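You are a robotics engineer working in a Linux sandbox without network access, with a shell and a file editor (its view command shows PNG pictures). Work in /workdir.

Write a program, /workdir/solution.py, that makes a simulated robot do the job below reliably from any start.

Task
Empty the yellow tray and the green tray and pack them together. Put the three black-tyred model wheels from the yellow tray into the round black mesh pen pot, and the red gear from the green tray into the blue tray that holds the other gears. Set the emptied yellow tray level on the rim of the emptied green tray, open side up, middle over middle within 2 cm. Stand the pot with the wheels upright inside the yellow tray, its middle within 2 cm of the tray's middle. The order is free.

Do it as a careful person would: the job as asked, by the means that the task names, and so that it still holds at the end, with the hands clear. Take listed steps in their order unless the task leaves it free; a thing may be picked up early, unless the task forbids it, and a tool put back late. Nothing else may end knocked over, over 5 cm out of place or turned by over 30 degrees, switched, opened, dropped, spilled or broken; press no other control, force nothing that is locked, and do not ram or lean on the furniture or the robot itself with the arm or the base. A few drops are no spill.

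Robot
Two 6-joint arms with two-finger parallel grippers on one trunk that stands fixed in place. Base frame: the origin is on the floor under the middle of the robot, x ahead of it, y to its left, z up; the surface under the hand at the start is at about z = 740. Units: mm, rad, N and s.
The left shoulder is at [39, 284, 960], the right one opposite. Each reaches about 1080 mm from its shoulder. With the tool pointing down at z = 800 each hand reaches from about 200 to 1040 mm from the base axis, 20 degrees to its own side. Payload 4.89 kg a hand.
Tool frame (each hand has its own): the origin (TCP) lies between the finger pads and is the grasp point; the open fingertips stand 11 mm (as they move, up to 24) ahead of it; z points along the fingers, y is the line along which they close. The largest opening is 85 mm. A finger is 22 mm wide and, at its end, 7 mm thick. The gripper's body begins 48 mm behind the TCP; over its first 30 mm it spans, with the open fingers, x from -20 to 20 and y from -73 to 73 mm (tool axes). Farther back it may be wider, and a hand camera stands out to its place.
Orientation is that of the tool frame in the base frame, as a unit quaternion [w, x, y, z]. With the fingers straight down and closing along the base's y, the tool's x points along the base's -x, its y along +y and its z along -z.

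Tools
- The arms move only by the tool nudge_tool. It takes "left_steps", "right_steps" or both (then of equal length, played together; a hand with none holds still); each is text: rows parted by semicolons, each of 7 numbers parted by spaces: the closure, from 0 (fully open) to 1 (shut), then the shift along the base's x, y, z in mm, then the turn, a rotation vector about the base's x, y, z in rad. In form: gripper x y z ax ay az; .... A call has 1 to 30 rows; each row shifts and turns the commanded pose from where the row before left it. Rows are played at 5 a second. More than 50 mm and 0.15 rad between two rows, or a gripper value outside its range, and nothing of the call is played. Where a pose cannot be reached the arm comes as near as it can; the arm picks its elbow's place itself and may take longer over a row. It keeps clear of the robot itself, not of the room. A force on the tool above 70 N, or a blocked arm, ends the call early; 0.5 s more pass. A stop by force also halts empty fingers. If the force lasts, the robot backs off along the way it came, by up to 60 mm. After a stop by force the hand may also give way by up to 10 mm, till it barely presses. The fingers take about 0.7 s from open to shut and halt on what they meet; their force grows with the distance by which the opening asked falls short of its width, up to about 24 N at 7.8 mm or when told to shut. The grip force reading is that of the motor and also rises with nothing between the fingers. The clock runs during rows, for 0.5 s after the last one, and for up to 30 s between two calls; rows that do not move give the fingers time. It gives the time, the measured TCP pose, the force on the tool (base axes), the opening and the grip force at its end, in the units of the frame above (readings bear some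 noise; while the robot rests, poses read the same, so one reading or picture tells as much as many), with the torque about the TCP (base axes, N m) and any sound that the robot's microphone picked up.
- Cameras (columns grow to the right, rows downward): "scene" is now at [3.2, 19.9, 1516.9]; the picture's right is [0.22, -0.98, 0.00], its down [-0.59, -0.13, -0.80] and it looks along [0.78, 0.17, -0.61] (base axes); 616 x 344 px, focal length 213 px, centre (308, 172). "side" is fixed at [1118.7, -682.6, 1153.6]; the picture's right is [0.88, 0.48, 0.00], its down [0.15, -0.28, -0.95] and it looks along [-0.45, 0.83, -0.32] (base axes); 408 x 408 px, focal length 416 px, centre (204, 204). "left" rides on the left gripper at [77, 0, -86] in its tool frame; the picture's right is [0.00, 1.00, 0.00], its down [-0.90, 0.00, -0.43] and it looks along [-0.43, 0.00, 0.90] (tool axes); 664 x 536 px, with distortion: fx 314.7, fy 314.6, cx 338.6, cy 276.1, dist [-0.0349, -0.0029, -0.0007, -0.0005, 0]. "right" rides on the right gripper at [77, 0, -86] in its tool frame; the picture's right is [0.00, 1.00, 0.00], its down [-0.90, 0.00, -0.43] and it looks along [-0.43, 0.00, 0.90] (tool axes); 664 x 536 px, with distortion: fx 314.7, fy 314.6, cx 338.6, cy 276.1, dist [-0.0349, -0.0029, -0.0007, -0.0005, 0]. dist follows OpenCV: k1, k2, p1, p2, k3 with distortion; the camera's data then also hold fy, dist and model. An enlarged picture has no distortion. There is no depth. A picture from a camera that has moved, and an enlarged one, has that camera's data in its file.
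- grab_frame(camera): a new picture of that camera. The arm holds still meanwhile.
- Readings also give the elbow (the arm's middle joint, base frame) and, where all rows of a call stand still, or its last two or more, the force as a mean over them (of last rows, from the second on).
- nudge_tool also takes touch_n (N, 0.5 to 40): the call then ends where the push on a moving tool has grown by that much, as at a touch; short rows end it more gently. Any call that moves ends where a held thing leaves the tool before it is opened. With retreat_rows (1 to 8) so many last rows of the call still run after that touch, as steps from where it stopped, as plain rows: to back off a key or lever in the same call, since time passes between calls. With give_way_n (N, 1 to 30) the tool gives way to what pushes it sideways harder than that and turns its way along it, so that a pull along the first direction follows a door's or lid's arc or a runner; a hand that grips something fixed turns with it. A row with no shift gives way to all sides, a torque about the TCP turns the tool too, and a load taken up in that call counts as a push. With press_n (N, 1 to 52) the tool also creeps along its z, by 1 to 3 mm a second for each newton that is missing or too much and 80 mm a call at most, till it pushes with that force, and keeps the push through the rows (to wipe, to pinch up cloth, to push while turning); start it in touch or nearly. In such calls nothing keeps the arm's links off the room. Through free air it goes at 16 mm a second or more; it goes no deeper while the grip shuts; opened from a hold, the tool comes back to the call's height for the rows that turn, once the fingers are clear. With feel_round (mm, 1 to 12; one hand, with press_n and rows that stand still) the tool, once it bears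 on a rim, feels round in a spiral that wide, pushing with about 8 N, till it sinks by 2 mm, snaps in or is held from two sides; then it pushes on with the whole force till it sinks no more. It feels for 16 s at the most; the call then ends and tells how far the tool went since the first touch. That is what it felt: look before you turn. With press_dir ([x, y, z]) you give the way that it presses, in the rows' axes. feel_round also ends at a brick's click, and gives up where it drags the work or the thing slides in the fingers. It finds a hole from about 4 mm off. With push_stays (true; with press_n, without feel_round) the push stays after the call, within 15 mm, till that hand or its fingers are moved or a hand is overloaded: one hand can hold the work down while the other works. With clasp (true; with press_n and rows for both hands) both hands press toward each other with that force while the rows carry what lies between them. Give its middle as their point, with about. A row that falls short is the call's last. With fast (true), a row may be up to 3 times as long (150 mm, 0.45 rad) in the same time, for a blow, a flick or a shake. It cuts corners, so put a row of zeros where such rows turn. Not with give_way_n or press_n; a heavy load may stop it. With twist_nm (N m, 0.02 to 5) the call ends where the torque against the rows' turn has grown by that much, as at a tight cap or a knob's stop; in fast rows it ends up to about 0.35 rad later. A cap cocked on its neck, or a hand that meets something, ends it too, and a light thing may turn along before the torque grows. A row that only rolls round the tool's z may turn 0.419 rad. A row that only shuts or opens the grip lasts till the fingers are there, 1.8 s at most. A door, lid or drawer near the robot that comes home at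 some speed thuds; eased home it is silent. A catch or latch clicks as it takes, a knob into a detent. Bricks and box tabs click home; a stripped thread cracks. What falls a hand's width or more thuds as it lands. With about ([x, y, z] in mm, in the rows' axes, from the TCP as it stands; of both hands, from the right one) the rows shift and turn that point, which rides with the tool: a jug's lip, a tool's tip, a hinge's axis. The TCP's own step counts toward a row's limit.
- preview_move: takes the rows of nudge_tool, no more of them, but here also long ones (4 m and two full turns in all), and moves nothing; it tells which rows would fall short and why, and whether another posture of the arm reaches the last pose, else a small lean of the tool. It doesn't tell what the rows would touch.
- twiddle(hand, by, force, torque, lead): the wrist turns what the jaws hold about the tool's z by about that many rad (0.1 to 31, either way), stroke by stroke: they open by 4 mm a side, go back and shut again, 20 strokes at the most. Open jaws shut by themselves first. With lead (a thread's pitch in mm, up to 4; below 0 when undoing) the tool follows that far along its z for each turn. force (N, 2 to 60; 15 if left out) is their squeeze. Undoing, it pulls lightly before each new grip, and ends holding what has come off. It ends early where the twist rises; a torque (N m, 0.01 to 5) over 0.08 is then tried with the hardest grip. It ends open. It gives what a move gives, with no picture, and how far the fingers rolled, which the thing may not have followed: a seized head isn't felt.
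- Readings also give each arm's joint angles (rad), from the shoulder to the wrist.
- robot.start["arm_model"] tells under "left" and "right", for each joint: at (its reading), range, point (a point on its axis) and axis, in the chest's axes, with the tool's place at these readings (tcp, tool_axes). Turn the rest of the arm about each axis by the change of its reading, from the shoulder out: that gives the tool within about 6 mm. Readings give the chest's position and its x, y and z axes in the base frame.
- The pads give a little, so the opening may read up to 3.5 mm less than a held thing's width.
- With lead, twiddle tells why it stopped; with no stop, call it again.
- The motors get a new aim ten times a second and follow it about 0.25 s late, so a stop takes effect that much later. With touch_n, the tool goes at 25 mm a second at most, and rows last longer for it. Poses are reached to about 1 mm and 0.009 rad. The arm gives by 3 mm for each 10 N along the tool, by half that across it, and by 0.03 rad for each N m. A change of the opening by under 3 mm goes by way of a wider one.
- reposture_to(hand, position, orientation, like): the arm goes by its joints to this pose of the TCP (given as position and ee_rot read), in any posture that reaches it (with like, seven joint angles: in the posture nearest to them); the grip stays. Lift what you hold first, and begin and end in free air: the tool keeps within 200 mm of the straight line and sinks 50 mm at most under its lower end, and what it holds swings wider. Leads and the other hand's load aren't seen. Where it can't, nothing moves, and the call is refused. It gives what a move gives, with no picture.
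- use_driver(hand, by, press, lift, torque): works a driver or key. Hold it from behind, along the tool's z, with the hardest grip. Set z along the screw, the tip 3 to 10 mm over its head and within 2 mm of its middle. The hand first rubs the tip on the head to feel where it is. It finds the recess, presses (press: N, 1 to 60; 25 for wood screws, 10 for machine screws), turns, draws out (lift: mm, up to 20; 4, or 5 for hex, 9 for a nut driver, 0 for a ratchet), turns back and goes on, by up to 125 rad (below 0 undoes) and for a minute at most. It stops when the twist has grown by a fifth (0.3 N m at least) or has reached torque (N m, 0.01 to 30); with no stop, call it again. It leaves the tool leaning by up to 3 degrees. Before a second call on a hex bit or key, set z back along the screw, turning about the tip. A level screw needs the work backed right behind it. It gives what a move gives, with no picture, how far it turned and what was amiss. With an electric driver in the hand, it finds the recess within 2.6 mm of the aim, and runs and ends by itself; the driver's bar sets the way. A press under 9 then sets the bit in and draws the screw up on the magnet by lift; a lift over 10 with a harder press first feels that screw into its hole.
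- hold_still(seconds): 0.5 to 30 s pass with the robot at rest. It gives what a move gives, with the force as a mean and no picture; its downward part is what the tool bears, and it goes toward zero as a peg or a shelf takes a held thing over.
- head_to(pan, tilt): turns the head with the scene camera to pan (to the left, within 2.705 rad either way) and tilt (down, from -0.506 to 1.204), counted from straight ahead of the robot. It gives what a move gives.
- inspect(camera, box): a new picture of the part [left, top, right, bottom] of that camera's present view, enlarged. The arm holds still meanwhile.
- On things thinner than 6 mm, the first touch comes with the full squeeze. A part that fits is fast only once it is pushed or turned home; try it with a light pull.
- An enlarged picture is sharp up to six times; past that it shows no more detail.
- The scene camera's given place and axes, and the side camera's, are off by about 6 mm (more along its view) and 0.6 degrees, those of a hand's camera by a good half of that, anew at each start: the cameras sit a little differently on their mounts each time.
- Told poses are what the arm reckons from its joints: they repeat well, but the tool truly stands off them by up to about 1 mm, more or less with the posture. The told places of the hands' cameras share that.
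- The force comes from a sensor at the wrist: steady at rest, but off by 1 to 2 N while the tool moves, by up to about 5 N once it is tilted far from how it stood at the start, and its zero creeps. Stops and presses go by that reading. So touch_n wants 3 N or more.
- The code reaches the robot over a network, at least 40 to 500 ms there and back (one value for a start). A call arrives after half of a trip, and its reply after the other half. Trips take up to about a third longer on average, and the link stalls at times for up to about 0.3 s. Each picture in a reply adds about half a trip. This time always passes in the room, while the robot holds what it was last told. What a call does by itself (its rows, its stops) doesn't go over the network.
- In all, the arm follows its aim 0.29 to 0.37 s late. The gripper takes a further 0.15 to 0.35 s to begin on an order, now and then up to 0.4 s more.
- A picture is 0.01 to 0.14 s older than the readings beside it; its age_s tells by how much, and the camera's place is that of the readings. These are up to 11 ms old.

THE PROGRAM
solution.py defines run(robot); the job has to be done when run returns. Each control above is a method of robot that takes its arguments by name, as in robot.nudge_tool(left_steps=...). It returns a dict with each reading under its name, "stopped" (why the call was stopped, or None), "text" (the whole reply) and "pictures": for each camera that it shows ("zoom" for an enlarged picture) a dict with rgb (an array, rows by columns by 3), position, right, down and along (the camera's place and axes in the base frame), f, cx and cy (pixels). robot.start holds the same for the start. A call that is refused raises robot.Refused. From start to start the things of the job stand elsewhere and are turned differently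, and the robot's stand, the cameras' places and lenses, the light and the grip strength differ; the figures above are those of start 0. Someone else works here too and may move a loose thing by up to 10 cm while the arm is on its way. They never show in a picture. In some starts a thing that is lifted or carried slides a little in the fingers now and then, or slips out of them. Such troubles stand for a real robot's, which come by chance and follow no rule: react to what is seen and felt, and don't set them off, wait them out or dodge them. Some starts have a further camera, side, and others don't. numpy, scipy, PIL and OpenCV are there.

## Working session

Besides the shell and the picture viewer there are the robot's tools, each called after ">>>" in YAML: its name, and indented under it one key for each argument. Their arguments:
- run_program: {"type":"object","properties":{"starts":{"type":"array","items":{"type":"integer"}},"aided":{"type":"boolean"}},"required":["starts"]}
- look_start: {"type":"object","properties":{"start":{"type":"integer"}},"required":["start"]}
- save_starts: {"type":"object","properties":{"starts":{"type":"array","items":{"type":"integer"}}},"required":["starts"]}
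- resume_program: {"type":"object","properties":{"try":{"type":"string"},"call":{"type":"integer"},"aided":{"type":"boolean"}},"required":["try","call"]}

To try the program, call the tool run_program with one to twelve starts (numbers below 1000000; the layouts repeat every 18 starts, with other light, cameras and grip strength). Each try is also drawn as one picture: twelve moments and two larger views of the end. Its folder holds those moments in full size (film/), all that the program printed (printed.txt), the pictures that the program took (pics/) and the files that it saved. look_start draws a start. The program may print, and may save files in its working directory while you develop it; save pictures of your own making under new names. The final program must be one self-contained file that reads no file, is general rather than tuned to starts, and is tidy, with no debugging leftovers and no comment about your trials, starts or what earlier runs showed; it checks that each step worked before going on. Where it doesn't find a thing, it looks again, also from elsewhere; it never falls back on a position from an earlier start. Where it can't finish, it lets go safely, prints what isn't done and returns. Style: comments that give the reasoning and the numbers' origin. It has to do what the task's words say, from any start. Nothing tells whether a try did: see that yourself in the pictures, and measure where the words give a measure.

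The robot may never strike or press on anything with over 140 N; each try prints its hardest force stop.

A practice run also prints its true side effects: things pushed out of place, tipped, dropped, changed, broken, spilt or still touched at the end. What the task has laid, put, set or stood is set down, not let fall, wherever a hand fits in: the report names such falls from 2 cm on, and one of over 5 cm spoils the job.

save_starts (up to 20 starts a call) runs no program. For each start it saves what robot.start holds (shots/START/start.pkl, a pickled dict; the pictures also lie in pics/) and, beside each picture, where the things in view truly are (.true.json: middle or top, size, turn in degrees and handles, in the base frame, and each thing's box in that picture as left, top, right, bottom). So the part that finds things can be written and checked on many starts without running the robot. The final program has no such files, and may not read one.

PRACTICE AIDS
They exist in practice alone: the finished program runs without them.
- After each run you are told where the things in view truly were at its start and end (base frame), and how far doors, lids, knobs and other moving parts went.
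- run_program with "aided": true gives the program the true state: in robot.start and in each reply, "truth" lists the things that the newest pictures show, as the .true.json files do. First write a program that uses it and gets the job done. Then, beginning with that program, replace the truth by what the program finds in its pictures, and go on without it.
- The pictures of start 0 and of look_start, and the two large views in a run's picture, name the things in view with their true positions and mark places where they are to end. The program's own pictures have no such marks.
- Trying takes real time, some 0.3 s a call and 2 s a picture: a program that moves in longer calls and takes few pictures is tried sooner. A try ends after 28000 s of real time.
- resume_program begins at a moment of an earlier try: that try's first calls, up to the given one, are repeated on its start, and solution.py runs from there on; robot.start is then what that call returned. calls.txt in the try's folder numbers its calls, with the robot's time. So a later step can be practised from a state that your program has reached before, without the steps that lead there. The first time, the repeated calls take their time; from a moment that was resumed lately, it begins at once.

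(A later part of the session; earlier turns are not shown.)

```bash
        The tray may be beyond reach of an upright hand: the gear then goes in
        tilted, down to its edge, and settles by about a centimetre."""
        inner = TRAY_HALF - TRAY_WALL - GEAR_R - 4
        spots = box(np.linspace(-inner[0], inner[0], 33), np.linspace(-inner[1], inner[1], 19), [TRAY_FLOOR])
        gaps = np.linalg.norm(spots[:, None, :2] - taken, axis=2)
        covered = np.maximum(GEAR_R + 4 - gaps, 0).sum(axis=1) / 100
        yaws = hand.heading(tray) + np.array([0, 2.8, -2.8, 0.4, -0.4, 2.4, -2.4])
        best = (math.inf, None)
        for i in np.argsort(covered):
            if covered[i] > best[0]:
                break
            for yaw in yaws:
                pose = next(self.releases(hand, placed(spots[i], tray), [yaw], PITCHES, 70), None)
                if pose is not None and covered[i] + 8 * abs(pose[4]) < best[0]:
                    pose = raised(pose, tray[2] + TRAY_FLOOR - hand.lowest(pose))
                    if self.clearance(hand, pose, round(2 * GEAR_R + 8)) > 3.5:
                        best = (covered[i] + 8 * abs(pose[4]), pose)
        if best[1] is None:
            raise Trouble("the blue tray is out of reach")
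        return best[1]

    # ----- the wheels -----

    @staticmethod
    def wheels_in(pot, view):
        """The wheels stack flat in the pot, so the height of the top one,
        which its hub's size gives, tells their number."""
        levels = pot[2] + POT_FLOOR + WHEEL_H * np.arange(3)
        hubs = search(view, WHEEL, levels, around(pot, 14), z_slack=15.0)
        return round((hubs[0][2] - levels[0]) / WHEEL_H) + 1 if hubs else 0

    def wheels_step(self):
        pot, view = self.locate(POT)
        if self.wheels_in(pot, view) >= 3:
            return True
        try:
            # The one with the most room comes first.
            guess = min(self.wheels, key=lambda w: dist(w, self.at.get(YELLOW, w)), default=None)
            hand = self.nearest(pot)
            wheel, view = self.locate(WHEEL, hand, guess)
        except Trouble:
            # None is left outside: those let go in the pot lie there, if not flat.
            if self.delivered >= 3:
                return True
            raise
        wheel = next(w for w in self.wheels if w is wheel)
        for tray in (YELLOW, GREEN, BLUE):
            if tray in self.at and dist(self.at[tray], wheel) < 160:
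                for pose in self.search(hand, view, tray, around(self.at[tray], 110))[:1]:
                    self.at[tray] = pose
        wheel[2] = self.ground(hand, wheel)
        # Beside a wheel in a corner there is no room for a finger, unless the
        # pads, 22 mm wide, are set back from the wheel's middle by up to 7 mm.
        tips = np.array([0, 0, tip_ahead(2 * WHEEL_R)])
        grasp = self.best_grasp(hand, wheel, [
            (tips + [shift, 0, 0], wheel[:3] + [0, 0, 8], yaw, opening,
             min(opening / 2 - WHEEL_R, 11 - abs(shift)))
            for opening, shift in itertools.product((68, 64, 62), (0, -4, 4, -7, 7))
            for yaw in np.arange(0, 2 * math.pi, 0.04)], 50, but=wheel)
        if grasp is None:
            return self.drag(hand, WHEEL, wheel)
        self.approach(hand, WHEEL, wheel, grasp)
        if hand.lower(grasp.pose) and hand.pose[2] > grasp.pose[2] + 5:
            raise Trouble("a finger has met something beside the wheel")
        self.shut_on(hand, WHEEL, wheel)
        release = self.bring_over(hand, POT, lambda at: self.wheel_release(hand, at))
        if hand.lower(release) and hand.pose[2] > release[2] + 4:
            raise Trouble("the wheel doesn't enter the pot")
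        self.let_go(hand, 6.0)
        self.delivered += 1
        return False

    def wheel_release(self, hand, pot):
        """Fingers round a wheel span 82 mm and the pot's mouth is 74 mm, so they
        stop 3 mm over the rim with the wheel hanging into the mouth."""
        rim, held = pot[2] + POT_H, hand.pose[4]
        pitches = [held + pitch for pitch in PITCHES if abs(pitch) < 0.45]
        for pose in self.releases(hand, pot[:3] + [0, 0, POT_H], self.any_yaw(hand), pitches, 25):
            fingertips = from_tool(hand_points(round(2 * WHEEL_R)), pose)[:, 2].min()
            return raised(pose, rim + 3 - fingertips)
        raise Trouble("the pot is out of reach")

    def drag(self, hand, kind, at):
        raise Trouble(f"there is no room for the fingers beside the {kind.name}")

    # ----- the yellow tray -----

    def stack_step(self):
        hand = self.left
        yellow, view = self.locate(YELLOW, hand)
        green, _ = self.locate(GREEN, hand) if yellow[2] < hand.table + 10 else (self.at[GREEN], None)
        yellow = self.at[YELLOW]
        if abs(yellow[2] - green[2] - TRAY_H) < 7 and dist(yellow, green) < CENTRED:
            return True
        if yellow[2] < hand.table + 10:
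            self.vacated = level_pose([*yellow[:2], hand.table])
        # The middle of a long wall is pinched: the weight then has the least
        # lever and doesn't twist the tray between the pads.
        tips = np.array([0, 0, tip_ahead(TRAY_WALL)])
        walls = [placed(np.array([0, s * (TRAY_HALF[1] - TRAY_WALL / 2), 13]), yellow) for s in (1, -1)]
        grasp = self.best_grasp(hand, yellow, [
            (tips, wall, yellow[3] + turn, opening, opening / 2 - 3)
            for opening in (24, 14) for wall in walls for turn in (0, math.pi)], 70, but=yellow)
        if grasp is None:
            raise Trouble("there is no room for the fingers at the yellow tray")
        self.approach(hand, YELLOW, yellow, grasp)
        if hand.lower(grasp.pose) and hand.pose[2] > grasp.pose[2] + 10:
            raise Trouble("a finger has met something at the yellow tray")
        self.shut_on(hand, YELLOW, yellow)

        def release(green):
            yaws = [green[3] + turn + half for turn in (STACK_TURN, -STACK_TURN) for half in (0, math.pi)]
            yaws.sort(key=lambda yaw: abs(wrap(yaw - grasp.pose[3])))
            for pose in self.releases(hand, green[:3] + [0, 0, TRAY_H], yaws, [grasp.pose[4]], 25):
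                return pose
            raise Trouble("the green tray is out of reach")

        self.set_down(hand, self.bring_over(hand, GREEN, release))
        return False

    # ----- the pot -----

    def pot_grasp(self, hand, pot):
        """The rim is pinched, 22 mm deep: 6 mm over the third wheel."""
        tips = np.array([0, 0, tip_ahead(POT_WALL)])
        middle = POT_R - POT_WALL / 2
        return self.best_grasp(hand, pot, [
            (tips, pot[:3] + [*(middle * unit(side)), POT_H - 22], side + turn, 24,
             6 - 0.5 * (1 + math.cos(side - hand.heading(pot))))
            for side in np.arange(0, 2 * math.pi, 0.2) for turn in (math.pi / 2, -math.pi / 2)], 70, but=pot)

    def take_pot(self, hand):
        pot, _ = self.locate(POT, hand)
        grasp = self.pot_grasp(hand, pot)
        if grasp is None:
            raise Trouble("the pot is out of reach")
        self.approach(hand, POT, pot, grasp)
        if hand.lower(grasp.pose) and hand.pose[2] > grasp.pose[2] + 11:
            raise Trouble("a finger has met something at the pot")
        self.shut_on(hand, POT, pot)

    def pot_release(self, hand, place):
        for pose in self.releases(hand, place, self.any_yaw(hand), [hand.pose[4]], 60):
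            return pose
        raise Trouble("the place for the pot is out of reach")

    def pot_step(self):
        yellow = self.at[YELLOW]
        pot, _ = self.locate(POT)
        if abs(pot[2] - yellow[2] - TRAY_FLOOR) < 8 and dist(pot, yellow) < CENTRED:
            return True
        hand = self.nearest(yellow)
        grasp = self.pot_grasp(hand, pot)
        if grasp is None or (grasp.pose[4] and self.nearest(pot) is not hand):
            # The other arm brings it first to where the yellow tray stood.
            hand = self.nearest(pot)
            self.take_pot(hand)
            release = self.pot_release(hand, self.vacated[:3])
            self.travel(hand, raised(release, 20))
            self.set_down(hand, release)
            return False
        self.take_pot(hand)
        self.set_down(hand, self.bring_over(
            hand, YELLOW, lambda tray: self.pot_release(hand, tray[:3] + [0, 0, TRAY_FLOOR])))
        return False

    # ----- all of it -----

    def prepare_step(self):
        yellow = next(self.survey(YELLOW), None)
        if yellow is None:
            raise Trouble("the yellow tray can't be found")
        self.at[YELLOW] = yellow
        self.calibrate(self.right, yellow[:3])
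        gear = next(self.survey(GEAR), None)
        if gear is None:
            raise Trouble("the red gear can't be found")
        self.at[GEAR] = gear
        self.calibrate(self.left, (yellow[:3] + gear[:3]) / 2)
        return True

    def recover(self):
        for hand in self.hands.values():
            if hand.load:
                hand.lower(raised(hand.pose, -150))
            if hand.opening == 0:
                self.let_go(hand, 5.0)

    def run(self):
        for step in (self.prepare_step, self.gear_step, self.wheels_step, self.stack_step, self.pot_step):
            for _ in range(9):
                try:
                    if step():
                        break
                except Trouble as trouble:
                    print(trouble)
                    self.recover()
            else:
                print("not done:", step.__name__)
                break
        for hand in self.hands.values():
            self.rise(hand, self.home(hand))


def run(robot):
    Job(robot).run()
E
sed -i 's/^import functools/import copy\nimport functools/' src/a_head.py
cat > dev/suffix.py <<'E'

# ---- dev logging ----
import builtins, time as _time
_log=open('log.txt','w'); _state={'t':0,'n':0,'truth':{}}
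def _w(*a): _log.write('[%.0f #%d] '%(_state['t'],_state['n'])+' '.join(map(str,a))+'\n'); _log.flush()
def print(*a): _w('PRINT',*a); builtins.print('%.0f'%_state['t'],*a)
def _r(v): return None if v is None else np.round(np.array(v,float),2).tolist()
class _Spy:
    def __init__(s,r): s._r=r; s.start=r.start; s.Refused=r.Refused
    def __getattr__(s,n):
        f=getattr(s._r,n)
        def g(**k):
            r=f(**k); _state['n']+=1; _state['t']=r.get('t',_state['t'])
            if n=='nudge_tool':
                h='left' if 'left_steps' in k else 'right'
                _w('  mv',h,k[h+'_steps'].count(';')+1,'touch' if 'touch_n' in k else '',r[h+'_position'],'F',r[h+'_force'],'w',r[h+'_grip_width'],(r['stopped'] or '')[:80],*[x for x in r['text'].split('\n') if 'sound' in x or 'heard' in x])
            if 'truth' in r and r['truth'] and n!='nudge_tool':
                T=r['truth']; T=T['things'] if isinstance(T,dict) else T
                _w('  TRUE',[(t['name'][:6],t['centre'],t['yaw'],t['tilt']) for t in T if t['name'] in('model wheel','pen pot','wheels tray','spare gears tray','thirty-six-tooth gear','gears tray') and 'centre' in t])
            return r
        return g
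def _trace(cls,name,fmt):
    f=getattr(cls,name); static=isinstance(cls.__dict__[name],staticmethod)
    def g(*a,**k):
        t0=_time.process_time(); r=f(*a,**k); _w(name,fmt(a,r),'cpu %.1f'%(_time.process_time()-t0)); return r
    setattr(cls,name,staticmethod(g) if static else g)
_trace(Job,'locate',lambda a,r:(a[1].name,_r(r[0])))
_trace(Job,'calibrate',lambda a,r:(a[1].side,r,_r(a[1].mount[:3]),_r(np.degrees(a[1].mount[3:])),_r(a[1].table),[_r(w[:2]) for w in a[0].wheels]))
_trace(Job,'best_grasp',lambda a,r:r and (_r(r.pose),r.opening,_r(r.score)))
_trace(Job,'wheels_in',lambda a,r:r)
_trace(Job,'gear_release',lambda a,r:_r(r))
_fit=fit
def _still(s,hand,kind,pose,_f=Job.still_there):
    global fit
    def spy(*a,**k):
        r=_fit(*a,**k); _w('  still?',kind.name,_r(r.pose-pose),_r(r.support),_r(r.visible)); return r
    fit=spy
    try: return _f(s,hand,kind,pose)
    finally: fit=_fit
Job.still_there=_still
_run=run
def run(robot): _run(_Spy(robot))
E
cat > dev/build.sh <<'E'
cd /workdir; cat src/a_head.py src/b_see.py src/c_arm.py src/d_job.py > solution.py
for f in "$@"; do cat dev/$f.py >> solution.py; done
python3 -m py_compile solution.py
E
sh dev/build.sh suffix; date
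```

```text
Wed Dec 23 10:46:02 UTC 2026
```

>>> run_program:
  starts: [0]
  aided: true

```text
start 0: the program ran to its end; ended at 220 s after 104 calls; force stops 0; side effects: none; picture: runs/009_start0/film.png
truly, at the start (base frame, mm): model wheel middle [766.0, 50.0, 755.0], turned -52.0 degrees; pen pot middle [802.0, -217.0, 789.0], turned -161.0 degrees; model wheel middle [714.0, -10.0, 755.0], turned -58.0 degrees; model wheel middle [766.0, -70.0, 755.0], turned -62.0 degrees; thirty-six-tooth gear middle [740.0, 250.0, 747.0], turned -90.0 degrees; gears tray top [968.0, 105.0, 743.0], turned -45.0 degrees; wheels tray middle [740.0, -10.0, 760.0], turned -90.0 degrees; spare gears tray middle [740.0, 250.0, 760.0], turned -90.0 degrees; wheels tray top [740.0, -10.0, 743.0], turned -90.0 degrees; nine-hole beam middle [910.0, -260.0, 745.0], turned -28.0 degrees
truly, at the end (base frame, mm): model wheel middle [766.0, 50.0, 755.0], turned -52.0 degrees; pen pot middle [802.0, -217.0, 789.0], turned -161.0 degrees; model wheel middle [714.0, -10.0, 755.0], turned -58.0 degrees; model wheel middle [766.0, -70.0, 755.0], turned -62.0 degrees; thirty-six-tooth gear middle [741.0, 250.0, 747.0], turned -90.0 degrees; gears tray top [968.0, 105.0, 743.0], turned -45.0 degrees; wheels tray middle [740.0, -10.0, 760.0], turned -90.0 degrees; spare gears tray middle [741.0, 250.0, 760.0], turned -90.0 degrees; wheels tray top [740.0, -10.0, 743.0], turned -90.0 degrees
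truly, parts that move: charger lid turns from 0 (shut) to 110 (open) degrees: -0 at the start, -0 to -0 on the way, -0 at the end
77 the floor beside the gear wasn't felt where it should be
94 the floor beside the gear wasn't felt where it should be
112 the floor beside the gear wasn't felt where it should be
129 the floor beside the gear wasn't felt where it should be
146 the floor beside the gear wasn't felt where it should be
163 the floor beside the gear wasn't felt where it should be
181 the floor beside the gear wasn't felt where it should be
198 the floor beside the gear wasn't felt where it should be
215 the floor beside the gear wasn't felt where it should be
215 not done: gear_step
```

```bash
cd /workdir; grep -v TRUE runs/009_start0/log.txt | head -36 | cut -c1-210
```

```text
[3 #1]   mv left 10  [450.4, 480.0, 1079.8] F [-0.1, -0.2, 0.4] w 85.3 
[4 #2]   mv right 5  [699.6, -279.5, 1100.4] F [-0.2, 0.4, 1.0] w 85.3 
[9 #4]   mv right 11  [450.3, -480.5, 1080.2] F [0.5, 0.8, 0.0] w 85.3 
[12 #5]   mv left 12  [699.7, 200.1, 1099.6] F [-1.2, 0.7, -0.2] w 85.3 
[16 #7]   mv left 12  [450.0, 479.9, 1079.8] F [0.0, -0.2, 0.0] w 85.3 
[20 #8]   mv right 14  [680.3, -60.3, 1099.8] F [-0.4, -0.2, 1.0] w 85.3 
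[23 #10]   mv right 6  [672.5, -34.1, 1053.1] F [-0.3, 0.7, 1.6] w 85.3 
[27 #12]   mv right 15  [723.7, 66.6, 918.8] F [0.0, 0.4, 1.1] w 85.3 
[31 #14]   mv right 16  [697.8, -24.6, 929.3] F [0.2, 0.2, 1.9] w 85.3 
[35 #16]   mv right 15  [757.8, -36.7, 932.9] F [0.0, 0.2, -0.4] w 85.3 
[35 #17] calibrate ('right', True, [-3.38, 2.16, 2.08], [0.04, 0.06, 0.02], 738.3, [[766.67, -69.62], [767.07, 51.07], [714.54, -9.1]]) cpu 1.1
[39 #18]   mv right 12  [699.9, -279.2, 1099.6] F [0.2, 0.6, 1.3] w 85.3 
[42 #20]   mv right 11  [450.7, -479.9, 1079.5] F [-0.1, 0.4, 0.6] w 85.3 
[45 #21]   mv left 12  [700.1, 200.0, 1099.6] F [-1.5, 0.8, -0.2] w 85.3 
[47 #23]   mv left 5  [669.2, 139.2, 1056.2] F [-0.7, 0.6, 0.1] w 85.3 
[52 #25]   mv left 15  [770.5, 192.4, 921.9] F [1.2, -1.4, 0.2] w 85.3 
[56 #27]   mv left 16  [696.1, 131.5, 932.2] F [-1.3, 0.3, -0.5] w 85.3 
[60 #29]   mv left 15  [738.4, 88.8, 935.9] F [0.1, 1.1, 0.2] w 85.3 
[60 #30] calibrate ('left', True, [-0.88, 3.4, -1.99], [0.01, 0.09, -0.21], 738.47, [[767.2, -67.28], [715.66, -8.01], [766.89, 51.2]]) cpu 1.3
[62 #31]   mv left 6  [736.0, 196.5, 863.5] F [-0.1, 1.0, 0.3] w 85.3 
[62 #32] locate ('red gear', [741.11, 250.19, 740.76, 0.0, -0.0, 0.0]) cpu 0.1
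[66 #33]   mv left 14  [914.0, 101.3, 968.2] F [-1.2, 0.8, -0.3] w 85.3 
[66 #34] locate ('blue tray', [970.0, 103.95, 734.54, 2.35, 0.0, 0.0]) cpu 0.5
[66 #34] best_grasp ([741.11, 250.19, 761.12, -0.08, -0.0], 60, 5.99) cpu 0.0
[73 #35]   mv left 27  [740.8, 250.8, 808.8] F [0.1, 0.4, 0.5] w 60.5 
[73 #36]   still? red gear [0.25, -0.03, -0.49, -0.0, 0.0, 0.0] 0.58 1.0
[76 #37]   mv left 13 touch [741.5, 250.0, 763.0] F [0.0, 0.6, 1.4] w 60.5 stopped in row 12 (left hand): the force on the tool changed by as much as was a
[77 #38]   mv left 4 touch [741.5, 249.9, 762.9] F [0.5, 0.2, 1.2] w 60.5 stopped in row 3 (left hand): the force on the tool changed by as much as was as
[77 #38] PRINT the floor beside the gear wasn't felt where it should be
[79 #39]   mv left 6  [796.1, 247.3, 860.9] F [1.2, -0.3, 0.3] w 60.5 
[79 #40] locate ('red gear', [741.32, 249.61, 740.76, -0.0, -0.0, -0.0]) cpu 0.1
[84 #41]   mv left 21  [936.6, 148.7, 962.5] F [-0.5, -0.6, -0.2] w 60.5 
[84 #42] locate ('blue tray', [969.62, 104.11, 734.28, 2.35, 0.0, 0.0]) cpu 0.5
[84 #42] best_grasp ([741.32, 249.61, 761.12, -0.08, -0.0], 60, 5.99) cpu 0.0
[90 #43]   mv left 22  [741.7, 249.2, 815.4] F [0.0, -0.1, 0.3] w 60.5 
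[90 #44]   still? red gear [0.41, 0.37, -0.56, -0.0, 0.0, 0.0] 0.74 1.0
```

```bash
cd /workdir && wc -l src/* dev/* && cat src/a_head.py src/b_see.py
```

```text
      79 src/a_head.py
     319 src/b_see.py
     197 src/c_arm.py
     556 src/d_job.py
     141 dev/aided.py
      74 dev/aided_head.py
      31 dev/base.py
       3 dev/build.sh
      43 dev/evalsee.py
      38 dev/geom.py
      30 dev/geom2.py
      31 dev/geom3.py
      13 dev/list.py
    4854 dev/m.png
   18656 dev/m0.png
   19390 dev/m1.png
   19181 dev/m2.png
      10 dev/mos.py
      42 dev/suffix.py
   63688 total
import copy
import functools
import itertools
import math
from collections import namedtuple

import cv2
import numpy as np
from scipy.optimize import least_squares
from scipy.spatial.transform import Rotation

# ---------------------------------------------------------------------------
# Sizes of the things (mm)
# ---------------------------------------------------------------------------

TABLE_Z = 740.0                # "about 740"; the calibration refines it
TRAY_HALF = np.array([95.0, 65.0])     # all trays are 190 x 130 x 40
TRAY_H, TRAY_WALL, TRAY_FLOOR, TRAY_CORNER = 40.0, 3.0, 4.0, 10.0
POT_R, POT_H, POT_WALL, POT_FLOOR = 40.0, 98.0, 3.0, 4.0
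WHEEL_R, WHEEL_H, HUB_R = 28.0, 22.0, 18.0
GEAR_R, GEAR_H = 23.0, 6.0

# The part of the desk that is searched: x from, x to, y from, y to.
DESK = (480.0, 1200.0, -680.0, 560.0)


# ---------------------------------------------------------------------------
# Geometry
# ---------------------------------------------------------------------------

def unit(angle):
    return np.array([math.cos(angle), math.sin(angle)])


def wrap(angle):
    return (angle + math.pi) % (2 * math.pi) - math.pi


def turned(rotvec):
    return Rotation.from_rotvec(rotvec).as_matrix()


def spin(points, angle):
    """Points of the plane, turned about the origin."""
    c, s = math.cos(angle), math.sin(angle)
    return np.asarray(points, float) @ np.array([[c, s], [-s, c]])


def dist(a, b):
    """Distance between two places as seen from above."""
    return math.hypot(a[0] - b[0], a[1] - b[1])


def box(xs, ys, zs):
    return np.array([(x, y, z) for x in xs for y in ys for z in zs], float)


def tip_ahead(opening):
    """How far the fingertips stand ahead of the TCP: they swing on 57 mm
    links, from 11 mm when open to 24 mm when shut."""
    return math.sqrt(57.15 ** 2 - (opening / 2 - 5.8) ** 2) - 32.85


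def hand_parts(opening):
    """The hand as convex parts, each given by its corners in the tool frame."""
    y, t = opening / 2, tip_ahead(opening)
    parts = []
    for s in (1, -1):
        parts += [
            # the pad, 22 x 7 x 38, and its backing, which begins 6 mm up
            box((-11, 11), (s * y, s * (y + 7)), (t, t - 38)),
            box((-7.5, 7.5), (s * y, s * (y + 13)), (t - 6, t - 38)),
            # the inner and the outer link, from the knuckle to the body
            np.vstack([box((-18, 18), (s * y, s * (y + 13)), (t - 35,)),
                       box((-20, 20), (s * 6, s * 20), (-80,))]),
            np.vstack([box((-15, 15), (s * (y + 8), s * (y + 31)), (t - 38,)),
                       box((-15, 15), (s * 50, s * 74), (-72,))])]
    return parts + [box((-20, 20), (-25, 25), (-48, -80)),
                    box((-38, 38), (-42, 42), (-84, -130))]


# ---------------------------------------------------------------------------
# Seeing
#
# Every thing is found by its outline.  A kind of thing has a ring of points
# with outward normals, the heights at which that ring shows at the thing's
# top and foot, and a picture channel that is high just inside the ring and
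# low just outside it.  A thing's pose is [x, y, z of its foot, yaw, tilt
# about x, tilt about y].
# ---------------------------------------------------------------------------

CIRCLE = np.array([unit(a) for a in np.linspace(0, 2 * math.pi, 72, endpoint=False)])


class Round:
    """A kind of thing with a circular outline.  contrast is the least fall of
    the channel across a clear edge, probes are how far inside and outside the
    ring that fall is read in a coarse search."""

    yaws = [0.0]
    normals = CIRCLE

    def __init__(self, name, radius, top, ring_radius, foot, channel, contrast, probes):
        self.name, self.radius, self.top, self.foot = name, radius, top, foot
        self.channel, self.contrast, self.probes = channel, contrast, probes
        self.ring = ring_radius * CIRCLE
        self.hull = np.array([(*(radius * n), z) for n in CIRCLE[::6] for z in (0, top)])

    def beside(self, xy):
        """Distance from points of the thing's own plane to its side."""
        return np.linalg.norm(xy, axis=-1) - self.radius


class Tray:
    """A tray: its outline is its four straight sides, short of the corners."""

    yaws = np.radians(np.arange(0, 180, 4.0))
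    radius, top, foot = float(np.hypot(*TRAY_HALF)), TRAY_H, 0.0
    contrast, probes = 0.12, (5.0, 6.0)
    hull = box(TRAY_HALF[0] * np.array([-1, 1]), TRAY_HALF[1] * np.array([-1, 1]), (0, TRAY_H))

    def __init__(self, colour):
        self.name, self.channel = f"{colour} tray", colour
        (a, b), (u, v) = TRAY_HALF, TRAY_HALF - TRAY_CORNER
        sides = [[(t, s * b, 0, s) for t in np.linspace(-u, u, 36)]
                 + [(s * a, t, s, 0) for t in np.linspace(-v, v, 24)] for s in (1, -1)]
        self.ring, self.normals = np.hsplit(np.vstack(sides), 2)

    @staticmethod
    def outside(xy):
        """Distance from points of the tray's own plane to its outer face;
        below 0 within it."""
        q = np.abs(xy) - (TRAY_HALF - TRAY_CORNER)
        return np.linalg.norm(np.maximum(q, 0), axis=-1) + np.minimum(q.max(axis=-1), 0) - TRAY_CORNER

    def beside(self, xy):
        """Distance to its wall, from either side."""
        return np.abs(self.outside(xy) + TRAY_WALL / 2) - TRAY_WALL / 2


YELLOW, GREEN, BLUE = Tray("yellow"), Tray("green"), Tray("blue")
# The pot shows as its solid rings, 3 mm wide, which are darker than all around.
POT = Round("pot", POT_R, POT_H, POT_R + 0.5, 0.0, "dark", 0.35, (2.0, 3.5))
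# A wheel shows as its light hub within the black tyre.
WHEEL = Round("wheel", WHEEL_R, WHEEL_H, HUB_R, WHEEL_H, "light", 0.5, (3.0, 4.0))
GEAR = Round("red gear", GEAR_R, GEAR_H, GEAR_R, 0.0, "red", 0.12, (5.0, 4.0))

# support: the share of the outline in view along which an edge was found;
# visible: the share of the outline that is in view.
Found = namedtuple("Found", "pose support visible")


def level_pose(place, yaw=0.0):
    return np.array([*place[:3], yaw, 0.0, 0.0])


def placed(points, pose):
    """Points of a thing's own frame in the base frame."""
    return points @ (turned([pose[4], pose[5], 0]) @ turned([0, 0, pose[3]])).T + pose[:3]


def own_xy(points, pose):
    """Points of the base frame, as seen from above in a thing's own frame."""
    return spin(np.asarray(points)[..., :2] - pose[:2], -pose[3])


def tilt(pose):
    return math.hypot(pose[4], pose[5])


class View:
    """One picture of a hand camera, freed of distortion, with its camera."""

    def __init__(self, picture, mount, hidden):
        """mount: the camera's error on its mount (shift and turn in its own
        axes); hidden: convex parts in the base frame that block the view."""
        rgb = np.ascontiguousarray(picture["rgb"], np.uint8)
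        self.K = np.array([[picture["f"], 0, picture["cx"]],
                           [0, picture.get("fy", picture["f"]), picture["cy"]], [0, 0, 1]])
        if picture.get("dist") is not None:
            rgb = cv2.undistort(rgb, self.K, np.asarray(picture["dist"], float))
        self.told_place = np.array(picture["position"], float)
        self.told_axes = np.array([picture[k] for k in ("right", "down", "along")], float).T
        self.remount(mount)
        self.rgb = cv2.GaussianBlur(rgb.astype(np.float32), (0, 0), 0.7)
        # Most of any picture is grey desk, so its median gives the colour cast.
        lit = self.rgb[self.rgb.sum(axis=2) > np.median(self.rgb.sum(axis=2))]
        self.rgb /= np.median(lit / lit.mean(axis=1, keepdims=True), axis=0)
        self.grey = float(np.median(lit))
        self.channels = {}
        self.free = np.pad(np.ones(np.subtract(rgb.shape[:2], 6), np.float32), 3)
        self.hide(hidden)

    def hide(self, parts):
        """Takes what lies behind these convex parts out of the view."""
        blocked = np.zeros(self.free.shape, np.uint8)
        for part in parts:
            near = (part - self.place) @ self.axes
            near[:, 2] = np.maximum(near[:, 2], 5.0)
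            corners = (near @ self.K.T)[:, :2] / near[:, 2:]
            cv2.fillConvexPoly(blocked, cv2.convexHull(corners.astype(np.int32)), 1)
        # 5 px of margin are 2 mm at the fingers.
        self.free = self.free * (1 - cv2.dilate(blocked, np.ones((11, 11), np.uint8)))

    def remount(self, mount):
        self.place = self.told_place + self.told_axes @ mount[:3]
        self.axes = self.told_axes @ turned(mount[3:])

    def channel(self, name):
        """A colour's lead over the others as a share of the brightness, or the
        logarithm of the brightness: both hold alike in light and in shade."""
        if name not in self.channels:
            r, g, b = np.moveaxis(self.rgb, 2, 0)
            if name in ("light", "dark"):
                value = np.log(self.rgb.max(axis=2) + 8) * (1 if name == "light" else -1)
            else:
                lead = {"yellow": np.minimum(np.minimum(r, g) - b, 3 * (r - 0.9 * g)),
                        "green": g - np.maximum(r, b),
                        "blue": b - np.maximum(r, g),
                        "red": r - 1.15 * np.maximum(g, b)}[name]
                value = np.clip(lead / (r + g + b + 30), 0, 0.2)
            self.channels[name] = value.astype(np.float32)
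        return self.channels[name]

    def project(self, points):
        seen = (points - self.place) @ self.axes @ self.K.T
        return seen[..., :2] / np.maximum(seen[..., 2:], 1.0)

    def sample(self, image, pixels):
        """The image at these pixels (an array of rows by columns by 2)."""
        return cv2.remap(image, pixels.astype(np.float32), None, cv2.INTER_LINEAR)

    def plan(self, image, z, corner, size, step):
        """The image as a map of the plane at height z, indexed [y, x]."""
        to_world = np.array([[step, 0, corner[0] - self.place[0]],
                             [0, step, corner[1] - self.place[1]], [0, 0, z - self.place[2]]])
        to_picture = self.K @ self.axes.T @ to_world
        flat = cv2.warpPerspective(image, to_picture, tuple(size),
                                   flags=cv2.INTER_LINEAR | cv2.WARP_INVERSE_MAP)
        cols, rows = np.meshgrid(np.arange(size[0]), np.arange(size[1]))
        flat[to_picture[2, 0] * cols + to_picture[2, 1] * rows + to_picture[2, 2] < 20] = 0
        return flat

    def ring_values(self, name, centre, z, radii):
        """A channel's values on circles around a place, where they can be seen."""
        flat = np.array([[np.asarray(centre[:2]) + r * n for n in CIRCLE] for r in radii])
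        pixels = self.project(np.dstack([flat, np.full(flat.shape[:2], z)]))
        return self.sample(self.channel(name), pixels)[self.sample(self.free, pixels) > 0.9]


def outline(kind, pose, eye):
    """The silhouette's points in the thing's own frame.  Where a wall faces
    the eye, the silhouette runs along its foot, elsewhere along its top."""
    facing = ((own_xy(eye, pose) - kind.ring) * kind.normals).sum(axis=1) > 0
    return np.column_stack([kind.ring, np.where(facing, kind.foot, kind.top)])


Edges = namedtuple("Edges", "view points pixels normals visible")


def find_edges(view, kind, pose, reach):
    """Looks across the expected outline, reach mm each way, for the place where
    the kind's channel falls most steeply."""
    points = outline(kind, pose, view.place)
    pixels = view.project(placed(points, pose))
    tangents = np.column_stack([-kind.normals[:, 1], kind.normals[:, 0], np.zeros(len(points))])
    along = view.project(placed(points + tangents, pose)) - pixels
    outward = view.project(placed(points + np.pad(kind.normals, ((0, 0), (0, 1))), pose)) - pixels
    normals = along[:, ::-1] * [1, -1] / np.linalg.norm(along, axis=1, keepdims=True).clip(1e-6)
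    scale = (normals * outward).sum(axis=1)            # pixels to the mm, across the edge
    normals *= np.sign(scale)[:, None]
    half = math.ceil(max(2.0, reach * float(np.median(np.abs(scale)))))
    offsets = np.arange(-half - 5, half + 5.1, 0.5)
    line = pixels[:, None] + normals[:, None] * offsets[:, None]
    visible = view.sample(view.free, line)[:, np.abs(offsets) <= 3].min(axis=1) > 0.9
    profile = view.sample(view.channel(kind.channel), line)
    fall = profile[:, 7:-13] - profile[:, 13:-7]       # over 3 px
    best = np.argmax(fall * (1 - 0.5 * (offsets[10:-10] / half) ** 2), axis=1)
    rows = np.arange(len(best))
    good = visible & (fall[rows, best] > 0.3 * kind.contrast)
    # The channels are not linear and would shift a blurred edge, so its exact
    # place is taken from the plain colours within 3 px.
    window = best[:, None] + np.arange(2, 19)
    colours = view.sample(view.rgb, line)[rows[:, None], window]
    change = colours[:, 3] - colours[:, -4]
    slope = ((colours[:, :-4] - colours[:, 4:]) * change[:, None]).sum(axis=2)
    weight = np.maximum(slope - 0.5 * slope.max(axis=1, keepdims=True), 0) + 1e-6
    shift = (weight * offsets[window[:, 2:-2]]).sum(axis=1) / weight.sum(axis=1)
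    return Edges(view, points[good], (pixels + normals * shift[:, None])[good], normals[good],
                 int(visible.sum()))


def misfit(edges, pose):
    """Distances in pixels between the edges found and the outline at this pose."""
    return ((edges.view.project(placed(edges.points, pose)) - edges.pixels) * edges.normals).sum(axis=1)


def fit(view, kind, start, z_slack=2.0, tilt_slack=0.001):
    """Moves a pose onto the outline in the picture.  The slacks tell how far
    height and tilt may be off; size and shape in the picture then give them."""
    reach, yaw_slack = (10.0, 0.5) if isinstance(kind, Tray) else (3.0, 0.001)
    slack = np.array([30.0, 30.0, z_slack, yaw_slack, tilt_slack, tilt_slack])
    pose = start
    for r in (reach, reach, reach / 2, 2.0):
        edges = find_edges(view, kind, pose, r)
        if len(edges.points) < 10:
            return Found(start, 0.0, edges.visible / len(kind.ring))
        # Neighbouring edge points err alike, so each counts for a third.
        pose = least_squares(
            lambda p: np.concatenate([soft(misfit(edges, p), max(0.8, r / 3)) / 3, (p - start) / slack]),
            pose, x_scale=[1, 1, 1, 0.01, 0.01, 0.01], max_nfev=12).x
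    inliers = int((np.abs(misfit(edges, pose)) < 1.5).sum())
    return Found(pose, inliers / edges.visible, edges.visible / len(kind.ring))


def soft(residuals, scale):
    """Residuals whose squares grow only slowly beyond scale (Cauchy's loss)."""
    return np.sign(residuals) * scale * np.sqrt(np.log1p((residuals / scale) ** 2))


def candidates(view, kind, z, area, count):
    """The poses in an area at which the outline has the best contrast."""
    step, border = 1.5, 125
    corner = np.array([area[0], area[2]]) - border
    size = (np.array([area[1] - area[0], area[3] - area[2]]) + 2 * border) // step
    size = size.astype(int) + 1
    heights = (z + kind.top, z + kind.foot)
    maps = np.stack([view.plan(view.channel(kind.channel), h, corner, size, step) for h in heights])
    free = np.stack([view.plan(view.free, h, corner, size, step) > 0.9 for h in heights])
    spacing = step if isinstance(kind, Round) else 3 * step
    grid = np.stack(np.meshgrid(np.arange(area[0], area[1], spacing),
                                np.arange(area[2], area[3], spacing)), axis=-1).reshape(-1, 2)
    cells = np.rint((grid - corner) / step).astype(int)
    # Only places with some of the colour, or some of the picture, nearby.
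    width = int(2 * np.abs(kind.ring).max() / step)
    coloured = kind.channel not in ("light", "dark")
    nearby = cv2.blur(((maps[0] > kind.contrast / 2) if coloured else free[0]).astype(np.float32),
                      (width, width))[cells[:, 1], cells[:, 0]]
    grid, cells = grid[nearby > 0.12], cells[nearby > 0.12]
    best, best_yaw = np.zeros(len(grid)), np.zeros(len(grid))
    for yaw in kind.yaws:
        total, seen = np.zeros(len(grid)), np.zeros(len(grid))
        ring, normals = spin(kind.ring[::3], yaw), spin(kind.normals[::3], yaw)
        for point, normal in zip(ring, normals):
            level = ((view.place[:2] - point - grid) @ normal > 0).astype(int)
            a = cells + np.rint((point - kind.probes[0] * normal) / step).astype(int)
            b = cells + np.rint((point + kind.probes[1] * normal) / step).astype(int)
            both = free[level, a[:, 1], a[:, 0]] & free[level, b[:, 1], b[:, 0]]
            fall = maps[level, a[:, 1], a[:, 0]] - maps[level, b[:, 1], b[:, 0]]
            total += both * np.clip(fall / kind.contrast, -1, 1)
            seen += both
        score = total / np.maximum(seen, 0.6 * len(ring))
        best_yaw[score > best] = yaw
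        best = np.maximum(best, score)
    poses = []
    while len(poses) < count and len(grid) and best.max() > 0.4:
        i = int(np.argmax(best))
        poses.append(level_pose([*grid[i], z], best_yaw[i]))
        best[np.linalg.norm(grid - grid[i], axis=1) < 0.8 * np.abs(kind.ring).max()] = 0
    return poses


def looks_right(view, kind, pose):
    """What the outline alone doesn't tell."""
    top = pose[2] + kind.top
    if kind is WHEEL:
        # Light gears on a blue floor have such an edge too, but no black tyre.
        tyre = view.ring_values("light", pose, top, (21, 23, 25))
        tint = view.ring_values("blue", pose, top, (21, 23, 25))
        return (len(tyre) > 60 and np.percentile(tyre, 80) < math.log(0.55 * view.grey + 8)
                and np.median(tint) < 0.08)
    if kind is GEAR:
        face = view.ring_values("red", pose, top, (8, 13, 18))
        return len(face) > 60 and np.mean(face > 0.04) > 0.8
    if kind is POT:
        # Its rim is grey; trays in the shade are as dark, but coloured.
        rim = [view.ring_values(c, pose, top, (POT_R - 1.5,)) for c in ("blue", "green")]
        base = view.ring_values("light", pose, pose[2], (15, 25, 35))
        return (all(len(v) and np.median(v) < 0.08 for v in rim)
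                and (len(base) < 40 or np.median(base) < math.log(0.62 * view.grey + 8)))
    return True


def search(view, kind, heights, area=DESK, **slacks):
    """All things of a kind that stand at about these heights, the clearest first."""
    fits = [fit(view, kind, pose, **slacks)
            for z in heights for pose in candidates(view, kind, z, area, 5)]
    found = []
    for f in sorted(fits, key=lambda f: -f.support * min(f.visible, 0.8)):
        if (f.support > 0.7 and f.visible > 0.45 and looks_right(view, kind, f.pose)
                and all(dist(f.pose, other) > 0.7 * kind.radius for other in found)):
            found.append(f.pose)
    return found


def around(place, reach):
    """The area within reach of a place."""
    return place[0] - reach, place[0] + reach, place[1] - reach, place[1] + reach
```

```bash
cd /workdir && cat src/c_arm.py
```

```text
# ---------------------------------------------------------------------------
# Moving
#
# A hand's pose is [x, y, z, yaw, pitch].  At yaw 0 and pitch 0 the fingers
# point down and close along y, and the camera is on the robot's side.  Pitch
# swings the fingers away from the camera's side about their closing line, so
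# the pads always stay upright.
# ---------------------------------------------------------------------------

OPEN = 85.3
CAMERA = np.array([77.0, 0.0, -86.0])


class Trouble(Exception):
    """An attempt can't go on; the step looks afresh and tries again."""


def orientation(yaw, pitch):
    cy, sy, cp, sp = math.cos(yaw), math.sin(yaw), math.cos(pitch), math.sin(pitch)
    return np.array([[-cy * cp, -sy, cy * sp], [-sy * cp, cy, sy * sp], [-sp, 0.0, -cp]])


def from_tool(points, pose):
    return points @ orientation(*pose[3:]).T + pose[:3]


def to_tool(points, pose):
    return (points - pose[:3]) @ orientation(*pose[3:])


def pose_with(tool_point, place, yaw, pitch):
    """The hand's pose that brings a point of the tool frame to this place."""
    return np.array([*(place - orientation(yaw, pitch) @ tool_point), yaw, pitch])


def raised(pose, by):
    return pose + [0, 0, by, 0, 0]


@functools.lru_cache(maxsize=None)
def hand_points(opening):
    """Points along the edges of the hand's parts, close enough together not
    to miss a tray's wall, with the camera and the box opposite to it."""
    parts = hand_parts(opening) + [box((58, 105), (-25, 25), (-82, -130)),
                                   box((-58, -30), (-18, 18), (-88, -130))]
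    points = []
    for part in parts:
        spacing = 3.0 if np.ptp(part[:, 1]) < 14 else 7.0
        for i, j in itertools.combinations(range(8), 2):
            if i ^ j in (1, 2, 4):
                count = 2 + int(np.linalg.norm(part[i] - part[j]) / spacing)
                points.append(np.linspace(part[i], part[j], count))
    return np.unique(np.vstack(points).round(1), axis=0)


# What a hand holds: its kind, its corners and the middle of its foot in the
# tool frame, and the range that the opening reads while it is there.
Load = namedtuple("Load", "kind hull foot widths")


class Hand:
    """One arm with its gripper and camera."""

    def __init__(self, robot, side):
        self.robot, self.side, self.sign = robot, side, 1 if side == "left" else -1
        self.reading = robot.start
        self.base = np.add(robot.start["chest position"], robot.start["arm_model"][side]["point"][0])
        self.opening = OPEN            # as last asked for
        self.load = None
        self.mount = np.zeros(6)       # the camera's error on its mount
        self.table = TABLE_Z           # the desk's height as this arm reckons it

    @property
    def width(self):
        return self.reading[f"{self.side}_grip_width"]

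    @property
    def axes(self):
        w, x, y, z = self.reading[f"{self.side}_ee_rot"]
        return Rotation.from_quat([x, y, z, w]).as_matrix()

    @property
    def pose(self):
        """The measured pose, with the yaw counted the way the wrist is wound."""
        place, axes = np.array(self.reading[f"{self.side}_position"], float), self.axes
        yaw = math.atan2(-axes[0, 1], axes[1, 1])
        return self.unwound(np.array([*place, yaw, math.atan2(-axes[2, 0], -axes[2, 2])]))

    # The arm's lengths are those of robot.start["arm_model"]: 242 mm from the
    # TCP to the wrist, 100 mm between the wrist's joints, 134 mm of offset
    # from the arm's plane, and 817 mm from shoulder to wrist when straight.

    def heading(self, place):
        """The direction of the arm's plane with the wrist over this place."""
        x, y = place[0] - self.base[0], place[1] - self.base[1]
        return math.atan2(y, x) + self.sign * math.asin(134 / math.hypot(x, y))

    def unwound(self, pose):
        heading = self.heading(from_tool(np.array([0, 0, -242.0]), pose))
        return np.array([*pose[:3], heading + wrap(pose[3] - heading), pose[4]])

    def strain(self, pose):
        """The distance from shoulder to wrist, and the last joint's angle."""
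        axes = orientation(*pose[3:])
        wrist = pose[:3] - 242 * axes[:, 2]
        c, s = unit(self.heading(wrist))
        x, y, z = axes[:, 2]
        link = np.array([-z * c, -z * s, x * c + y * s])
        link /= np.linalg.norm(link)
        span = wrist - 100 * link - self.base
        return (math.hypot(span[0] * c + span[1] * s, span[2]),
                math.atan2(link @ axes[:, 1], -link @ axes[:, 0]))

    def reaches(self, *poses):
        """With 12 mm to spare before the elbow is straight, and 0.15 rad
        before the last joint's stop."""
        return all(span < 805 and abs(roll) < 2.9 for span, roll in map(self.strain, poses))

    def drawn_in(self, pose):
        """The nearest pose toward the shoulder that the arm can stretch to."""
        inward = np.array([*unit(self.heading(pose)), 0, 0, 0]) * -2.0
        while self.strain(pose)[0] > 809:
            pose = pose + inward
        return pose

    def lowest(self, pose):
        """The height of the lowest point of the hand and its load."""
        points = hand_points(round(self.width))
        if self.load:
            points = np.vstack([points, self.load.hull])
        return from_tool(points, pose)[:, 2].min()

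    def play(self, rows, **options):
        """Plays rows of shift and turn; tells whether a touch ended them."""
        closure = 1 - self.opening / OPEN
        for first in range(0, len(rows), 30):
            text = ";".join(" ".join(f"{v:.5f}" for v in (closure, *row)) for row in rows[first:first + 30])
            self.reading = self.robot.nudge_tool(**{f"{self.side}_steps": text}, **options)
            stopped = self.reading["stopped"] or ""
            if self.load and not self.load.widths[0] < self.width < self.load.widths[1]:
                lost, self.load = self.load, None
                raise Trouble(f"the {lost.kind.name} has slipped out of the fingers")
            if "as was asked" in stopped:
                return True
            if "left the tool" in stopped:
                # The opening says that the load is there, or it is known to be gone.
                raise Trouble("a held thing was reported lost")
            if stopped:
                raise Trouble(f"the {self.side} arm {stopped}")
        return False

    def move(self, *goals, step=45.0, **options):
        """Goes straight from goal to goal, step mm a row at the most."""
        start = self.pose
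        rows, here, axes = [], start, self.axes
        for goal in map(self.unwound, goals):
            count = math.ceil(max(np.linalg.norm((goal - start)[:3]) / step,
                                  np.linalg.norm((goal - start)[3:]) / 0.13, 1))
            for pose in map(self.drawn_in, np.linspace(start, goal, count + 1)[1:]):
                turn = Rotation.from_matrix(orientation(*pose[3:]) @ axes.T).as_rotvec()
                row = np.concatenate([(pose - here)[:3], turn])
                parts = math.ceil(max(np.linalg.norm(row[:3]) / 49, np.linalg.norm(turn) / 0.148, 1))
                rows += [row / parts] * parts
                here, axes = pose, orientation(*pose[3:])
            start = goal
        # A last row at rest lets the arm, which follows 0.35 s late, settle.
        return self.play(rows + [np.zeros(6)], **options)

    def lower(self, goal):
        """Goes down slowly; tells whether something stopped it on the way.
        The force reading wavers in motion, so a touch counts once it is felt
        twice at the same height."""
        felt = math.inf
        while self.move(goal, step=5.0, touch_n=3.5):
            if felt - self.pose[2] < 1.5:
                return True
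            felt = self.pose[2]
        return False

    def fingers(self, opening):
        self.opening = opening
        self.play([np.zeros(6)])

    def snap(self):
        picture = self.robot.grab_frame(camera=self.side)["pictures"][self.side]
        parts = hand_parts(self.width) + ([self.load.hull] if self.load else [])
        return View(picture, self.mount, [part @ self.axes.T + self.pose[:3] for part in parts])

    def viewpoint(self, place, distance, yaw, pitch):
        """The pose that shows a place in the picture's free part, between its
        top and the fingers: 13 degrees from the tool's axis, and to the side
        away from a load that hangs on one side."""
        aside = -0.45 * np.sign(self.load.foot[1]) if self.load and abs(self.load.foot[1]) > 20 else 0
        ray = np.array([-math.tan(math.radians(13)), aside, 1.0])
        return pose_with(CAMERA + distance * ray / np.linalg.norm(ray), place, yaw, pitch)
```

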